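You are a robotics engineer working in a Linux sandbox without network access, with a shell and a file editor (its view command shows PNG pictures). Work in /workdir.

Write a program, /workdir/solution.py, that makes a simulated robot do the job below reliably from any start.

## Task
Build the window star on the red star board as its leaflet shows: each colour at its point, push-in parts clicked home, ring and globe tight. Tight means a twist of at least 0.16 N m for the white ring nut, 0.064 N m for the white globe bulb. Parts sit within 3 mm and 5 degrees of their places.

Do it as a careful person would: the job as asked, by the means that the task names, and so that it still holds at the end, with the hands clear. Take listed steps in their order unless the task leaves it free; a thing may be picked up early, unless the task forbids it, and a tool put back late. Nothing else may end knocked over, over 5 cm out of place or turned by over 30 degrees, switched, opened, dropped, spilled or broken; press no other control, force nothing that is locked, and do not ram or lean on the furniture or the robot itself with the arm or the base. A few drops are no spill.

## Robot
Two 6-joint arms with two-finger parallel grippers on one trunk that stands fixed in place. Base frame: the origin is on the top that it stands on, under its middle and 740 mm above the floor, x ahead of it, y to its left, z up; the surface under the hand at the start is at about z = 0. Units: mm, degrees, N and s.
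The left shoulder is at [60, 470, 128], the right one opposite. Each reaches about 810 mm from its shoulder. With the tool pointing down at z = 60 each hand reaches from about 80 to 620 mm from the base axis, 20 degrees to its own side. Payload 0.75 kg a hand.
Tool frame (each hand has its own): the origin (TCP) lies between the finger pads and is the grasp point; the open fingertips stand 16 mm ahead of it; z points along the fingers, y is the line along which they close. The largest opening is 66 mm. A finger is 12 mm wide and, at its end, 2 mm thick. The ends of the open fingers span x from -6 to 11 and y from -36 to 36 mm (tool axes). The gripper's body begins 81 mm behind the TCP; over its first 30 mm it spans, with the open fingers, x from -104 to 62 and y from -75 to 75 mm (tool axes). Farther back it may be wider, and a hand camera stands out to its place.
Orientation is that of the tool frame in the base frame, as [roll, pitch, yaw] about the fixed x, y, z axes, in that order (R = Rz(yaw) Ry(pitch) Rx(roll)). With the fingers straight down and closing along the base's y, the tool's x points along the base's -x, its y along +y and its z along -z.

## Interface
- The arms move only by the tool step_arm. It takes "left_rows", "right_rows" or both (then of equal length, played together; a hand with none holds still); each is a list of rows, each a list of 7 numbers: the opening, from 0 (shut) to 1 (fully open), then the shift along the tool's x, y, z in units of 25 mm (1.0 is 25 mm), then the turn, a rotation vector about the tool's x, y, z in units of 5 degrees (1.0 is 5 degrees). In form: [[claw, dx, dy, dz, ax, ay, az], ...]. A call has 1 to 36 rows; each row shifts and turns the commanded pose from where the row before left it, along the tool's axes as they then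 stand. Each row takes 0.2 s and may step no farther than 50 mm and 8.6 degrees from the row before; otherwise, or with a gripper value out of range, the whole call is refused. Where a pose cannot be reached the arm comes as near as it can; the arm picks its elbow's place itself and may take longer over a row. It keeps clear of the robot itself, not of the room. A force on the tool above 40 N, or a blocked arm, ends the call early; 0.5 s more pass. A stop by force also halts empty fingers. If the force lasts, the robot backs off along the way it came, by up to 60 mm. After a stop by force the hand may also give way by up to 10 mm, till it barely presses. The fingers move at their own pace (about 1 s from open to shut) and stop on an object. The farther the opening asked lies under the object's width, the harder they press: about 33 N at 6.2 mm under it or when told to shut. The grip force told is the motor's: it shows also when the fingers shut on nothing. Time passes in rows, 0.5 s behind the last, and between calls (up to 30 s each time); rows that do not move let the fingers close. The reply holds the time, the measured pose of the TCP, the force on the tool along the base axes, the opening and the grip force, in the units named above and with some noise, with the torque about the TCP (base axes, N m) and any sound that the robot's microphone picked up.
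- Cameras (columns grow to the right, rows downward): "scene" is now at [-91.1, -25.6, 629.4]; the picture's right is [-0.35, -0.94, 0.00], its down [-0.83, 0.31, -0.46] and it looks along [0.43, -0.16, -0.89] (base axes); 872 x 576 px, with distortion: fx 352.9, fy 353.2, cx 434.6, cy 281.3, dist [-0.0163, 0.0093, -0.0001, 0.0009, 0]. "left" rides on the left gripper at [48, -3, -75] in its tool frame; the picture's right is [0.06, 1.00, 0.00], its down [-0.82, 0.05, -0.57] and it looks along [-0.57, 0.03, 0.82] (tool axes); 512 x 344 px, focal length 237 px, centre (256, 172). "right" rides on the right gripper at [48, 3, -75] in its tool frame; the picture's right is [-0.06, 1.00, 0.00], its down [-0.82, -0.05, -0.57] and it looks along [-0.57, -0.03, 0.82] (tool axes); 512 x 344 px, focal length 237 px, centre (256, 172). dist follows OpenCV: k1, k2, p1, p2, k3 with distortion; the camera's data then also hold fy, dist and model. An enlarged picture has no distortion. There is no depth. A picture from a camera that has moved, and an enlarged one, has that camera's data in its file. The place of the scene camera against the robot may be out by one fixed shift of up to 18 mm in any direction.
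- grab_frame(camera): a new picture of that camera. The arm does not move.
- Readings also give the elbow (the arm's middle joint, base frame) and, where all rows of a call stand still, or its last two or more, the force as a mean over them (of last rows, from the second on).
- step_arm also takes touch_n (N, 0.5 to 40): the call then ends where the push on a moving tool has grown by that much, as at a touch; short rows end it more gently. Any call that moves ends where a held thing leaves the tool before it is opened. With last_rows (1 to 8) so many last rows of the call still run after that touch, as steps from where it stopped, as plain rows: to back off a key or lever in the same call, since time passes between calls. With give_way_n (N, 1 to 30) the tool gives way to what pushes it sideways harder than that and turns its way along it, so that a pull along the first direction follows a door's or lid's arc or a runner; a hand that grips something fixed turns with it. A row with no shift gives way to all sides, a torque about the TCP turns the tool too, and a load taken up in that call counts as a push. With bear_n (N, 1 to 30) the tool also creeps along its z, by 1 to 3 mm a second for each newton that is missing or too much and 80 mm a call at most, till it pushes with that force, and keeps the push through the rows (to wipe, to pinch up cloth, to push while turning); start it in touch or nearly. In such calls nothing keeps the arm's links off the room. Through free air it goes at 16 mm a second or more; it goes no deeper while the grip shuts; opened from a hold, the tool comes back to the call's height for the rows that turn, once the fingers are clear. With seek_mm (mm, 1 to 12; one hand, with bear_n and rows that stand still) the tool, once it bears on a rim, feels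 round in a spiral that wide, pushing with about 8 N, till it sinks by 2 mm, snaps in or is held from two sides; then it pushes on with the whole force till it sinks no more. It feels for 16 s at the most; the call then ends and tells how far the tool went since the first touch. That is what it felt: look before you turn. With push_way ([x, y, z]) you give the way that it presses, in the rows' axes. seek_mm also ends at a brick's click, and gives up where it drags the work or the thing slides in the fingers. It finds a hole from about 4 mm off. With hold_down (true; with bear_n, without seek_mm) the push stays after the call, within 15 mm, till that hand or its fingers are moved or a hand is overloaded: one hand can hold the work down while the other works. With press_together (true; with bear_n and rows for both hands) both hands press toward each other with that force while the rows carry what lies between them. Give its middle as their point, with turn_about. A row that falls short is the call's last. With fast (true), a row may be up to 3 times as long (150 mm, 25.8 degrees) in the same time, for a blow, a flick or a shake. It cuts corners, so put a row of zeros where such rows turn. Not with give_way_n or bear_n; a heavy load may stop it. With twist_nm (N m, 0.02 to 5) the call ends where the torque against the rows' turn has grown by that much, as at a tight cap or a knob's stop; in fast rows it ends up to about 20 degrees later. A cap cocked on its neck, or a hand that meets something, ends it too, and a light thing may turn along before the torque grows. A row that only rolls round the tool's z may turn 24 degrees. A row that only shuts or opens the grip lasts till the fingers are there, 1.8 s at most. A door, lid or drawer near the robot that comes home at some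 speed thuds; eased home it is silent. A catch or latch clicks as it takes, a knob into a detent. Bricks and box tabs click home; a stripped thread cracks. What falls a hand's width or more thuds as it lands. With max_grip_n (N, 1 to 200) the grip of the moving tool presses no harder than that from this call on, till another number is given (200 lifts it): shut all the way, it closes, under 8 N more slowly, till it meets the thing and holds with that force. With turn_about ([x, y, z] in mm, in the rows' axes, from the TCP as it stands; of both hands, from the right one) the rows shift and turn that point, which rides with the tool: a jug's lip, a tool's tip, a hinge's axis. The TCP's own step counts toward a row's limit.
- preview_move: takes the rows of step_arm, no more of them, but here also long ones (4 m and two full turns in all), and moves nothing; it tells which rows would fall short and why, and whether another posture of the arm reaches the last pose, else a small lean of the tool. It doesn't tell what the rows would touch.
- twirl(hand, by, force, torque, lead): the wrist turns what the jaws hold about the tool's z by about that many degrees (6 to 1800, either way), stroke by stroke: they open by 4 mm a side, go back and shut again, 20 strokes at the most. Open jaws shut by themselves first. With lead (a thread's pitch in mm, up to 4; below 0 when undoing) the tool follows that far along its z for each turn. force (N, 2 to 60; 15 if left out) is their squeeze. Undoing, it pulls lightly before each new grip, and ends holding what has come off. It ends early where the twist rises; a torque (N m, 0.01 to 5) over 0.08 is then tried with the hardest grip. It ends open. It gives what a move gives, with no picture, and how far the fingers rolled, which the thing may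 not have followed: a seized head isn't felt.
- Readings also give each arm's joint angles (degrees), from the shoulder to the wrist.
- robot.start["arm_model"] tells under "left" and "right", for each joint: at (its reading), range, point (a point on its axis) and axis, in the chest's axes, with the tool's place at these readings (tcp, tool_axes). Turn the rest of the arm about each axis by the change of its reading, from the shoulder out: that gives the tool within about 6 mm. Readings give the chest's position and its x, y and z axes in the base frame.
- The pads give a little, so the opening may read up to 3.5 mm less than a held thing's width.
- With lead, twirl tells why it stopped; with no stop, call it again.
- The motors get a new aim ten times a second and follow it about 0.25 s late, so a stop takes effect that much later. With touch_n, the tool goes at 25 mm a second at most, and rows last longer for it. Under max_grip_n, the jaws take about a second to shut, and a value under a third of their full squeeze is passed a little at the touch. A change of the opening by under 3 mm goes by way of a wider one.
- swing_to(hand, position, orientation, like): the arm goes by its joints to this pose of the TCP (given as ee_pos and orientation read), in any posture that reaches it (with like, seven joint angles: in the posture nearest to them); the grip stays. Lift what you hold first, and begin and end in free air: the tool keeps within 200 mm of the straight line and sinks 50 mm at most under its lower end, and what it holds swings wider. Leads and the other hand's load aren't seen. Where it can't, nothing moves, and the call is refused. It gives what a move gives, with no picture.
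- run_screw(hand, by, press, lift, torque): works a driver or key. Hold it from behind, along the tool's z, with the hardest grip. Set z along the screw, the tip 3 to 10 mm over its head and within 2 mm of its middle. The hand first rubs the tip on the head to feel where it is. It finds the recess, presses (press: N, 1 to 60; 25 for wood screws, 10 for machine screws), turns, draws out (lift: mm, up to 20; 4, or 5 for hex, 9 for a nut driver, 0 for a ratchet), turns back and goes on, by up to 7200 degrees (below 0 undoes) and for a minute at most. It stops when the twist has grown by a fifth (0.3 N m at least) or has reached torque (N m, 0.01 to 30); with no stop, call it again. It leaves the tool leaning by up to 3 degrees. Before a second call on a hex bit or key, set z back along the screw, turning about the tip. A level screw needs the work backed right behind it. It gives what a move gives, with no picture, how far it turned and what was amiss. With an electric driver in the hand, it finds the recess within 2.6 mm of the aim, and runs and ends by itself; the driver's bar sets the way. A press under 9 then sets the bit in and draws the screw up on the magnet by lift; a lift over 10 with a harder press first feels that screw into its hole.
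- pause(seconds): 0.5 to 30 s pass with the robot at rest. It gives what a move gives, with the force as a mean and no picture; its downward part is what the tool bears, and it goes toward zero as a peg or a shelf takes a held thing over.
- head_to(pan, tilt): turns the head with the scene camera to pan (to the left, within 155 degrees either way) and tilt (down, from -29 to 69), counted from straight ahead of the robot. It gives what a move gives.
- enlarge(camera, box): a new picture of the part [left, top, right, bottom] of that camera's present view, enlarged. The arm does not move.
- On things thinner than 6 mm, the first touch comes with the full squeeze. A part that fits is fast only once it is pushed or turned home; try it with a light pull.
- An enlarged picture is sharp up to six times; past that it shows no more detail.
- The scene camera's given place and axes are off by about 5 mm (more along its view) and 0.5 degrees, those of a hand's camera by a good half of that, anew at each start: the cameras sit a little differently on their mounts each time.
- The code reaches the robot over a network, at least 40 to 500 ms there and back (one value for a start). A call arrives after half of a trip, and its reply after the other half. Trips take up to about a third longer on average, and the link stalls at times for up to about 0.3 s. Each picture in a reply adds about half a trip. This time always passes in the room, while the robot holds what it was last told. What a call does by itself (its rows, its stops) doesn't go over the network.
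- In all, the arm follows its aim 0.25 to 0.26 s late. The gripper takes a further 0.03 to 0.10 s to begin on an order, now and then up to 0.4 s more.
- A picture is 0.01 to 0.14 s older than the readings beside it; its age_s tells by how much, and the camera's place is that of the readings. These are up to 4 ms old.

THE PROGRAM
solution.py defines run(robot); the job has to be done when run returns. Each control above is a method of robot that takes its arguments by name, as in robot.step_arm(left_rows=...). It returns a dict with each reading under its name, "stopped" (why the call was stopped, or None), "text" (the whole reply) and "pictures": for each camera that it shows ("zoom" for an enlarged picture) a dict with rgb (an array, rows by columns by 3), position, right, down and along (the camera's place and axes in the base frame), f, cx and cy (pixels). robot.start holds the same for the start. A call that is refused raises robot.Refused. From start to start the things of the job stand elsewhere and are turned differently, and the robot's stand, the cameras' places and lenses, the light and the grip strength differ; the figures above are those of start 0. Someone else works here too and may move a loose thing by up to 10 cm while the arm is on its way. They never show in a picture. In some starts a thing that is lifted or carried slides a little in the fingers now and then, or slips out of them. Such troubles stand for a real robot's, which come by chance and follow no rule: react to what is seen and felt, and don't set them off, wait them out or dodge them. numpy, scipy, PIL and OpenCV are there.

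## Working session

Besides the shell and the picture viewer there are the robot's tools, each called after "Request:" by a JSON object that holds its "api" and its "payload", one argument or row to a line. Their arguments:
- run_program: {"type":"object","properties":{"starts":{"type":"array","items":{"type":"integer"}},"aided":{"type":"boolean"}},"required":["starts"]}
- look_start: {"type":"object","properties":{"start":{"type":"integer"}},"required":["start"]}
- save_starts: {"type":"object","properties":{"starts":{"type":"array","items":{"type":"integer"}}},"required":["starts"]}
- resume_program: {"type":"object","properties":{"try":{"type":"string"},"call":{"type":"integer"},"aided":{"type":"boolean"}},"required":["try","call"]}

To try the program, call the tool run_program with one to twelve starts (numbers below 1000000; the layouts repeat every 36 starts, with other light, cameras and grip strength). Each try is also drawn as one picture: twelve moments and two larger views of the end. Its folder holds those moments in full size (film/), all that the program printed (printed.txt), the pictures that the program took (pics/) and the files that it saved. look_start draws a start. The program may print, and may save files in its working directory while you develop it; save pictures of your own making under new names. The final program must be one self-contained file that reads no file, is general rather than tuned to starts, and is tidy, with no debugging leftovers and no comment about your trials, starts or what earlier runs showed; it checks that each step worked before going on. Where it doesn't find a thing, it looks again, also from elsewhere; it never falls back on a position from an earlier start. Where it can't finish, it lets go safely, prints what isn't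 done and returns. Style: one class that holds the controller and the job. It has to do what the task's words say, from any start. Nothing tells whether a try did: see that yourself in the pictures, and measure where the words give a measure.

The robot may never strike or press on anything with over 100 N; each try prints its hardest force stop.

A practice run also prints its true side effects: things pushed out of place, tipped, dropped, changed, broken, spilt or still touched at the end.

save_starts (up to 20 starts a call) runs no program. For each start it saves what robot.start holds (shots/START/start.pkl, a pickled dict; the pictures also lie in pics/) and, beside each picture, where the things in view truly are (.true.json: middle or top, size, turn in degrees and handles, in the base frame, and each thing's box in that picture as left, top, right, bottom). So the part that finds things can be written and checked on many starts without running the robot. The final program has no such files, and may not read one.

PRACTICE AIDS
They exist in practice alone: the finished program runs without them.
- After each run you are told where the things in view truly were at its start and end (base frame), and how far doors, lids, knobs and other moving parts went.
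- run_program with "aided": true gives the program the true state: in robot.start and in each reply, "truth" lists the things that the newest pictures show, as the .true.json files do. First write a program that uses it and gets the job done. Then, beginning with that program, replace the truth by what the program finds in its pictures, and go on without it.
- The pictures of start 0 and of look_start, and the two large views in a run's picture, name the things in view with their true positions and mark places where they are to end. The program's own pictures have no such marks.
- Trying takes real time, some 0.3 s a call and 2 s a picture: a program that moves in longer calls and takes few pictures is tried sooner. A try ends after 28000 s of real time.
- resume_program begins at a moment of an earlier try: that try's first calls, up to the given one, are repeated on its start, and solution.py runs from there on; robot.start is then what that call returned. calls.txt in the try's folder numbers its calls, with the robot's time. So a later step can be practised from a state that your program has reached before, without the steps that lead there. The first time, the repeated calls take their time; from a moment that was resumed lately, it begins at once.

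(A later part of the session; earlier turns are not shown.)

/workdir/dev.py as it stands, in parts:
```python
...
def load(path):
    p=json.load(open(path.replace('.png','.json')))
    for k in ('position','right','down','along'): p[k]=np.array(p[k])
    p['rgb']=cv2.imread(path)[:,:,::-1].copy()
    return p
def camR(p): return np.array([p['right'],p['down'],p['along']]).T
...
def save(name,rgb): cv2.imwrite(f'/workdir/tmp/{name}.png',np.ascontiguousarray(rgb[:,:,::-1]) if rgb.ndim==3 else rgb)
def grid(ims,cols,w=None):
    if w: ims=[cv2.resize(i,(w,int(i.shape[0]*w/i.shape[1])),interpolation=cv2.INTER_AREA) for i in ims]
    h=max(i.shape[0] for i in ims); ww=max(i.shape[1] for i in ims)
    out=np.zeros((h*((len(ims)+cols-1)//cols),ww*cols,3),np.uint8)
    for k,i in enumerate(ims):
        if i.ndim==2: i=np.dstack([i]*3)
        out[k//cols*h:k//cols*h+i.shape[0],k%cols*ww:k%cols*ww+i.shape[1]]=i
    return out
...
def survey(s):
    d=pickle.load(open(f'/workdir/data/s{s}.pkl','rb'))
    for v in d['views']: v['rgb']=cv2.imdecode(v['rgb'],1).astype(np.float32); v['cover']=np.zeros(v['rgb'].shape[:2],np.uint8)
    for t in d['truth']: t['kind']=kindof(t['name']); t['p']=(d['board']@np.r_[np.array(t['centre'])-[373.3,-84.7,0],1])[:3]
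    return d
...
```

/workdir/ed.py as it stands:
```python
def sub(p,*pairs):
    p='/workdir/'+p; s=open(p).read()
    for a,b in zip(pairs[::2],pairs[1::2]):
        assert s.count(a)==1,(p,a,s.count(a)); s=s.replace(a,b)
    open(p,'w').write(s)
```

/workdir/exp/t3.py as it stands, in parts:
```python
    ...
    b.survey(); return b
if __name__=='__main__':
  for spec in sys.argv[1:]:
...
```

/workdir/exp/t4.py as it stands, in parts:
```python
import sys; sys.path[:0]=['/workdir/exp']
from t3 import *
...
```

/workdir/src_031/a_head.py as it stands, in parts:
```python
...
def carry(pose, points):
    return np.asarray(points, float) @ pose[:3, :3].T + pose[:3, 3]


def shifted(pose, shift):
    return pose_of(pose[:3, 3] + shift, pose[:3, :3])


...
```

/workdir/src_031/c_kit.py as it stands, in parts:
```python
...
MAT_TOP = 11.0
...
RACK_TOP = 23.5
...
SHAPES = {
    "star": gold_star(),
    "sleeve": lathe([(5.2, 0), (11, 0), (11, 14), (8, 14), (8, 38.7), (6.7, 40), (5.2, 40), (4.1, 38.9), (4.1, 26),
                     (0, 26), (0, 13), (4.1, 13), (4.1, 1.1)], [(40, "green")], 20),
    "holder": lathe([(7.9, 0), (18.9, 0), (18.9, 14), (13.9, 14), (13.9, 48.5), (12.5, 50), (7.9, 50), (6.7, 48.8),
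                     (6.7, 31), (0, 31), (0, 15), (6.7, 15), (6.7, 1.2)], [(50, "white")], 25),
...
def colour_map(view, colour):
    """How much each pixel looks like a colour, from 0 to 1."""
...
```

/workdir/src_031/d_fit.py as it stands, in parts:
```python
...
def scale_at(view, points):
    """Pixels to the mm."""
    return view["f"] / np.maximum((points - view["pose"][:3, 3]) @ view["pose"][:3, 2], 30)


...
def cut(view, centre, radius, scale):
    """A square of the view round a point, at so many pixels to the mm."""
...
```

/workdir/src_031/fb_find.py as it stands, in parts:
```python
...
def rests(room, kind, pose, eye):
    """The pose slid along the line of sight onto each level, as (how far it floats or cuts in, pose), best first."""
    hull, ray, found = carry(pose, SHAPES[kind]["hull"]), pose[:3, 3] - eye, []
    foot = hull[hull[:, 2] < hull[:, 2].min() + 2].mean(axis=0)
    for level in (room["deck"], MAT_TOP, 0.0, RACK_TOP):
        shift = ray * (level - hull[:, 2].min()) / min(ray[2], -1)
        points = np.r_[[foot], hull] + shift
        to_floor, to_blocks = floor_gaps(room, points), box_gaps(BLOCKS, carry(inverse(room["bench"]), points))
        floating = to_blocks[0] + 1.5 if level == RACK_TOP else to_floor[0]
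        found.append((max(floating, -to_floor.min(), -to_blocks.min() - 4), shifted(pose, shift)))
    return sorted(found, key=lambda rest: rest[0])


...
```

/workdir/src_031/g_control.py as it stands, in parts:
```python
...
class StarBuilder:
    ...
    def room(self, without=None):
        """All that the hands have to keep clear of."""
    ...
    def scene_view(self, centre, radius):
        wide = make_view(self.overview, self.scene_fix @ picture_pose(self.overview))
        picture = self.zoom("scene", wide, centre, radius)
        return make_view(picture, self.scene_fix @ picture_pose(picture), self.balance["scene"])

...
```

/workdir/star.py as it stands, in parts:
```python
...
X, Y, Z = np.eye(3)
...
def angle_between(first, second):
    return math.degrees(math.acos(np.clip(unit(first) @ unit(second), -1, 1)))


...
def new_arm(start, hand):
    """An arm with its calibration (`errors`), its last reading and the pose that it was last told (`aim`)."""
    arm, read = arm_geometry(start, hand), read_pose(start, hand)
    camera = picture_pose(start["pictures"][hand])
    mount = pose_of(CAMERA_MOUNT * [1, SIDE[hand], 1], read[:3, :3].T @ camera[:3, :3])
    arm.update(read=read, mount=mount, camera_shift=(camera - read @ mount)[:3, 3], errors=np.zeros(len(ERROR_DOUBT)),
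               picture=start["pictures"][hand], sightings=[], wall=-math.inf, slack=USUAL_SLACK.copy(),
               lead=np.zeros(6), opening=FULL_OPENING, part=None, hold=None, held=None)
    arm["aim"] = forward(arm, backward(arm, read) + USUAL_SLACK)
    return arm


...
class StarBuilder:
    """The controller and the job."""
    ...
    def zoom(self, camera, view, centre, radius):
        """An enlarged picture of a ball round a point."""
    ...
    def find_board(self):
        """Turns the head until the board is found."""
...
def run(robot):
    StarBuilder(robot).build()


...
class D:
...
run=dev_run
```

View /workdir/tmp/a.png

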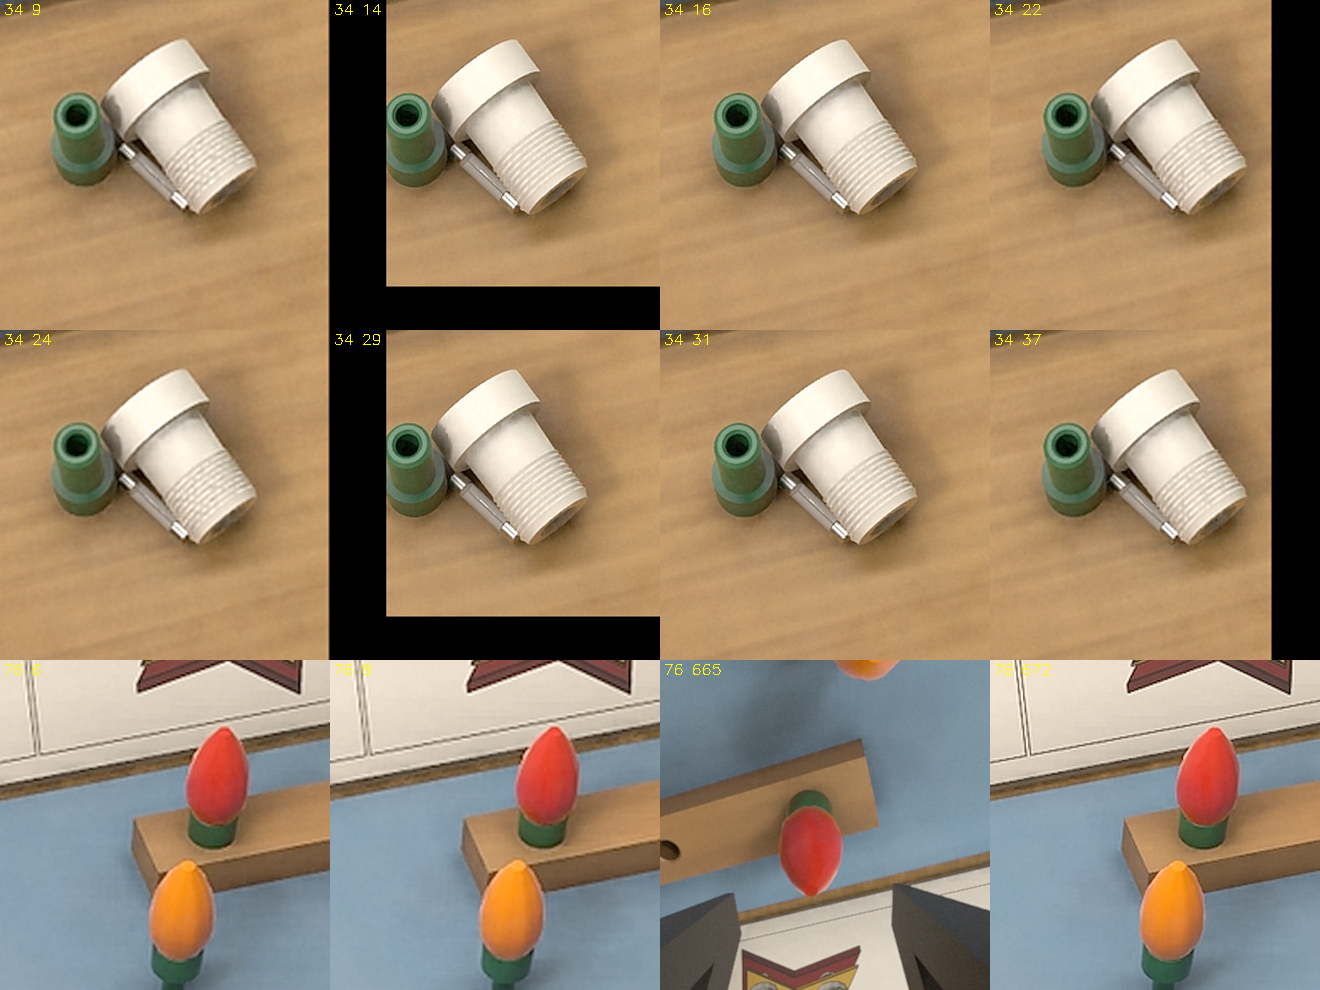

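```bash
cd /workdir && cat runs/031_start34/pics/009_zoom.json; echo; cat > exp/rp.py <<'E'
# replay find_board + survey from a try's saved pictures
import sys; sys.path[:0]=['/workdir','/workdir/tmp']
from dev import *
import star as S, time
def quiet(M):
    M.D.note=M.D.parts=M.D.call=M.D.state=lambda *a:None; M.D.dump=lambda *a,**k:None
class Fake:
    Refused=KeyError
    def __init__(s,run):
        s.start=pickle.load(open('/workdir/shots/0/start.pkl','rb')); s.dir=f"/workdir/runs/{run.replace('.','_start')}/pics"
        s.Z=[]
        for f in glob.glob(s.dir+'/*zoom.json'):
            j=json.load(open(f))
            if j['position'][2]>550: s.Z.append((int(os.path.basename(f).split('_')[0]),j,f))
        s.Z.sort(key=lambda z:z[0]); s.lo=0; s.hi=s.Z[0][0]
        for n,_,_ in s.Z:
            if n==s.hi+1: s.hi=n
        s.over=load(sorted(glob.glob(s.dir+'/00[1-9]_scene.png'))[0])
    def head_to(s,**k): return {}
    def grab_frame(s,camera): return {'pictures':{'scene':s.over}}
    def enlarge(s,camera,box):
        o=s.over; d=camR(o)@[((box[0]+box[2])/2-o['cx'])/o['f'],((box[1]+box[3])/2-o['cy'])/o['f'],1]; f=o['f']*872/(box[2]-box[0])
        n,j,fn=min((z for z in s.Z if s.lo<=z[0]<=s.hi),key=lambda z:S.angle_between(d,np.array(z[1]['along']))+3*abs(np.log(z[1]['f']/f)))
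        s.last=n; return {'pictures':{'zoom':load(fn.replace('.json','.png'))}}
def builder(run,M=S,survey=True):
    quiet(M); b=M.StarBuilder(Fake(run)); b.park=lambda h:None; b.find_board()
    off=b.board[:3,3]-[373.3,-84.7 if b.board[1,3]>-112 else -134.7,0]
    for a in b.arms.values(): a['errors'][9:12]=off
    if survey: b.survey()
    return b
def show(b): return '; '.join(f"{p['kind']} {p['pose'][:3,3].round().astype(int)} m{p['merit']:.2f} t{S.angle_between(S.Z,p['pose'][:3,2]):.0f}{'+'*len(p['others'])}" for p in b.parts)
if __name__=='__main__':
    for r in sys.argv[1:]: print(r,show(builder(r)),flush=True)
E
python exp/rp.py 031.34 031.76 & python exp/rp.py 031.82 031.30; wait
```

```text
{"position": [-74.7, -22.8, 644.4], "right": [-0.2587, -0.9659, 0.0], "down": [-0.762, 0.2041, -0.6146], "along": [0.5937, -0.159, -0.7888], "f": 843.1, "cx": 846.6, "cy": 195.5, "age_s": 0.122}
031.82 yellow [ 266 -427   38] m1.38 t0; red [ 362 -245   38] m1.29 t0; blue [ 402 -583   27] m1.25 t0; holder [ 197 -361   25] m1.22 t0; orange [ 473 -504   38] m1.21 t0; star [401 202  11] m1.16 t0; sleeve [210  -7  20] m1.13 t0; sleeve [ 363 -574   20] m1.11 t0; sleeve [ 414 -523   31] m1.10 t0; globe [ 412 -444   41] m1.10 t0; cup [ 225 -184    7] m1.10 t0; cup [ 214 -428    7] m1.10 t0; cup [ 189 -296    7] m1.09 t0; cup [ 221 -239    7] m1.09 t0; fuse [253   9  14] m1.09 t90; nut [ 448 -279   17] m1.06 t0; sleeve [ 342 -534   31] m1.03 t0; cup [ 401 -349   18] m1.01 t0; sleeve [ 208 -511   10] m0.95 t95; purple [ 542 -270   22] m0.87 t74+
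031.34 yellow [ 442 -344   38] m1.36 t0; purple [ 328 -529   38] m1.33 t0+; blue [ 270 -516   38] m1.28 t0; orange [ 339 -272   38] m1.25 t0; star [332 231  11] m1.16 t0; sleeve [ 323 -494   31] m1.12 t0; cup [ 198 -276    7] m1.12 t0; sleeve [ 177 -335   20] m1.10 t0; sleeve [165 -17  20] m1.08 t0; nut [ 320 -419   17] m1.07 t0; red [ 183 -180   27] m1.07 t0; globe [ 385 -312   41] m1.07 t0; cup [ 216 -549    7] m1.03 t0; cup [ 418 -413   18] m1.01 t0; sleeve [ 450 -545   20] m1.01 t0; sleeve [ 397 -543   20] m1.00 t0+; cup [ 211 -396   13] m1.00 t25+; cup [ 392 -237   18] m0.92 t0+
031.30 red [ 184 -402   27] m1.30 t0; purple [ 280 -295   38] m1.27 t0; orange [ 394 -549   27] m1.25 t0; holder [ 431 -395   36] m1.24 t0; star [392 216  11] m1.17 t0; blue [ 235 -209   38] m1.16 t0; globe [ 294 -518   41] m1.13 t0; fuse [312  70  14] m1.12 t90; sleeve [218 -22  20] m1.11 t0; sleeve [ 180 -273   20] m1.10 t0; cup [ 364 -456   18] m1.09 t0; sleeve [ 333 -296   31] m1.06 t0; sleeve [ 434 -269   31] m1.04 t0; cup [ 333 -387   18] m1.04 t0; sleeve [ 389 -232   31] m1.04 t0; cup [ 242 -361   18] m1.03 t0; nut [ 402 -322   17] m1.02 t0; cup [ 227 -504   16] m0.95 t45
031.76 orange [ 439 -248   38] m1.31 t0; yellow [ 465 -421   38] m1.30 t0; holder [ 382 -437   36] m1.26 t0; purple [ 189 -294   27] m1.24 t0; blue [ 474 -548   38] m1.23 t0+; star [391 197  11] m1.17 t0; sleeve [ 195 -131   20] m1.17 t0; cup [ 194 -426    7] m1.15 t0; sleeve [ 186 -250   20] m1.12 t0; globe [ 317 -502   41] m1.12 t0; sleeve [ 186 -505   20] m1.09 t0; sleeve [ 245 -539   31] m1.09 t0; sleeve [ 321 -264   31] m1.09 t0; fuse [194  -8   3] m1.09 t90; cup [ 323 -421   18] m1.07 t0; nut [ 318 -579    6] m1.05 t0; cup [ 413 -335   18] m1.03 t0; cup [ 241 -277   18] m1.01 t0; cup [ 385 -261   18] m1.00 t0;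 red [ 477 -271   51] m0.96 t0+
```

```bash
cd /workdir && python - <<'E'
from ed import sub
sub('src/fb_find.py','''        found.append((max(floating, -to_floor.min(), -to_blocks.min() - 4), shifted(pose, shift)))
''','''        cutting = -min(to_floor.min(), to_blocks[1:][wider_than_holes].min(initial=0) + 4)
        found.append((max(floating, cutting), shifted(pose, shift)))
''','''    for level in (room["deck"], MAT_TOP, 0.0, RACK_TOP):''','''    wider_than_holes = np.linalg.norm(SHAPES[kind]["hull"][:, :2], axis=1) > 7
    for level in (room["deck"], MAT_TOP, 0.0, RACK_TOP):''')
E
./mk.sh; python - <<'E'
import sys; sys.path[:0]=['/workdir/exp']
from rp import *
print(show(builder('031.76')).split('; ')[-12:])
S.D.seen=[]; b=builder('031.34')
for c,u,p,best in S.D.seen:
    if np.linalg.norm(p[:2]-[155,-50])<60 or c=='green' and best['merit']<.98: print(c,u,p.round(),best.get('kind'),round(best['merit'],2),best['pose'][:3,3].round() if 'pose' in best else '',S.angle_between(S.Z,best['pose'][:3,2]) if 'pose' in best else '')
v=b.scene_view(S.carry(b.bench,(-165,110,20)),140); c=S.cut(v,np.array([155,-50,10.]),70,S.scale_at(v,np.array([155,-50,10.])))
ims=[np.clip(c['rgb'],0,255).astype(np.uint8)]+[(S.colour_map(c,k)*255).astype(np.uint8) for k in ('white','glass','silver')]
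w=cv2.imread('runs/031_start34/pics/006_zoom.png')[:,:,::-1]
save('a',grid([grid(ims,4,300),cv2.resize(w,(1200,793))[150:]],1)[np.r_[0:300,643:1286]])
print(b.balance)
E
```

```text
['sleeve [ 186 -250   20] m1.12 t0', 'globe [ 317 -502   41] m1.12 t0', 'sleeve [ 186 -505   20] m1.09 t0', 'sleeve [ 245 -539   31] m1.09 t0', 'sleeve [ 321 -264   31] m1.09 t0', 'fuse [194  -8   3] m1.09 t90', 'red [ 488 -276   38] m1.08 t0+', 'cup [ 323 -421   18] m1.07 t0', 'nut [ 318 -579    6] m1.05 t0', 'cup [ 413 -335   18] m1.03 t0', 'cup [ 241 -277   18] m1.01 t0', 'cup [ 385 -261   18] m1.00 t0']
white True [188. -56.  15.] holder 0.08 [165. -53.  25.] 0.00016206414022627367
silver True [190. -50.  15.] None 0.0  
glass True [188. -56.  15.] fuse 0.08 [182. -65.   3.] 89.99068906095708
white False [188. -56.  15.] holder 0.08 [162. -59.  18.] 95.65492467428861
silver False [190. -50.  15.] cup 0.0 [205. -49.  17.] 47.40599429152496
glass False [188. -56.  15.] fuse 0.0 [188. -60.  15.] 145.74903854757918
white True [177. -35.  15.] holder 0.22 [170. -23.  25.] 0.00016206414022627367
white True [167. -10.  15.] holder 0.2 [170. -23.  25.] 0.00016206414022627367
green True [165. -16.  15.] sleeve 1.08 [165. -17.  20.] 0.00016206414022627367
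green True [347. 240.  15.] sleeve 0.18 [325. 221.  31.] 0.00016206414022627367
green True [568. 249.  15.] sleeve 0.0 [546. 241.  20.] 0.00016206414022627367
green True [571.  -1.  15.] sleeve 0.11 [536.  -1.  20.] 0.00016206414022627367
glass True [178. -35.  15.] fuse 0.08 [176. -34.   3.] 90.00642479398304
white False [178. -35.  15.] holder 0.08 [169. -57.  18.] 99.76069320635489
green False [347. 240.  15.] sleeve 0.18 [325. 221.  31.] 0.00016206414022627367
green False [568. 249.  15.] sleeve 0.0 [571. 236.  19.] 63.891144793551994
green False [571.  -1.  15.] sleeve 0.11 [536.  -1.  20.] 0.00016206414022627367
glass False [178. -35.  15.] fuse 0.0 [176. -33.  14.] 137.8755911352352
{'scene': array([0.88, 0.87, 0.89]), 'right': array([1., 1., 1.]), 'left': array([1., 1., 1.])}
```

View /workdir/tmp/a.png

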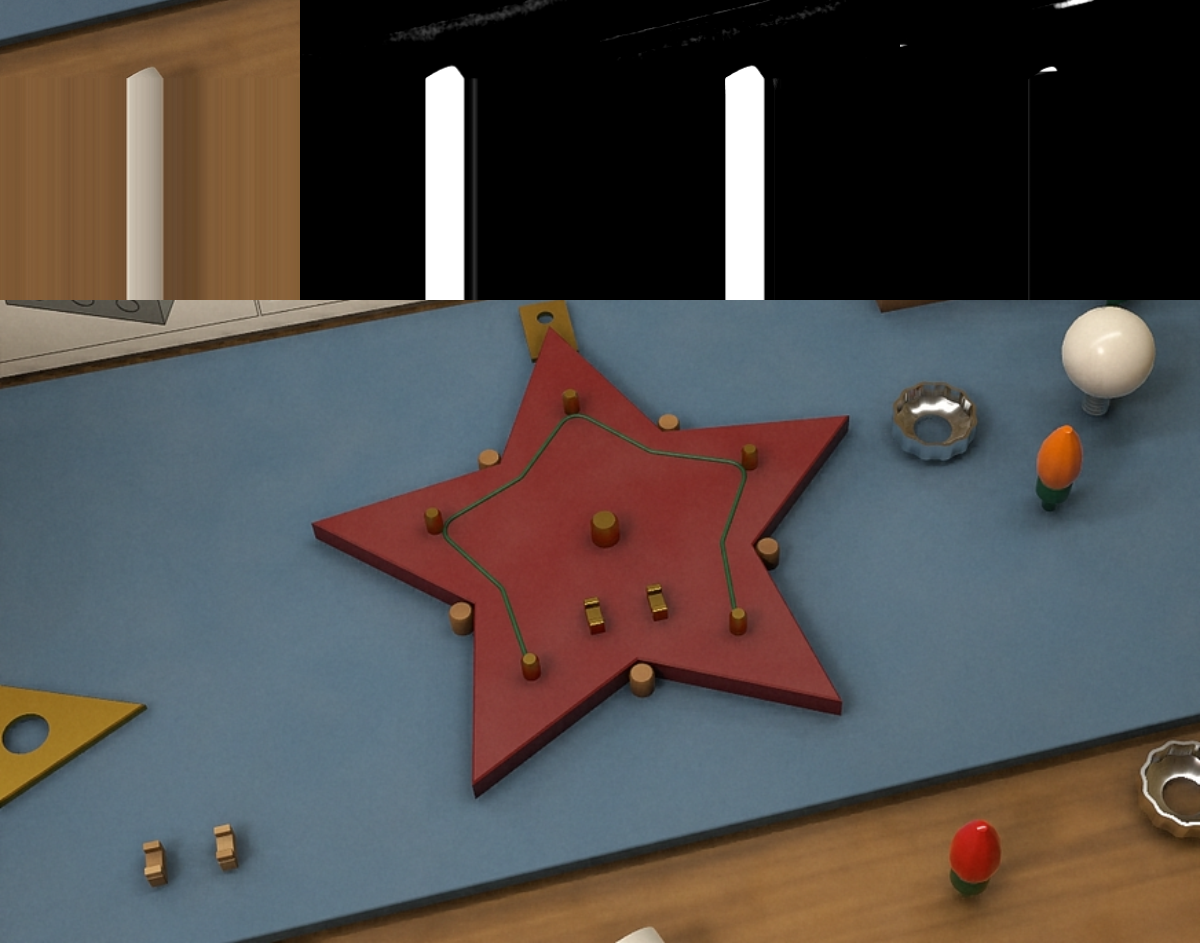

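```bash
cd /workdir && ls && wc -l src/*.py solution.py && cat final.sh mk.sh
```

```text
__pycache__
data
dev.py
ed.py
exp
final.sh
mk.sh
pics
runs
shots
solution.py
solution_022.py
src
src_021
src_022
src_024
src_025
src_027
src_029
src_031
star.py
start0
tmp
   233 src/a_head.py
   115 src/b_shapes.py
   187 src/c_kit.py
   230 src/d_fit.py
   289 src/f_plan.py
   263 src/fb_find.py
   401 src/g_control.py
   436 src/h_job.py
  2123 solution.py
  4277 total
#!/bin/bash
cd /workdir; cat src/*.py | grep -v '#dev$' > solution.py; python -m py_compile solution.py && wc solution.py; grep -n 'D\.' solution.py | grep -v 'BOARD\.' | head
#!/bin/bash
cd /workdir; cat src/*.py exp/devtail.py > star.py; if [ -n "$1" ]; then cat star.py "$@" > solution.py; fi
```

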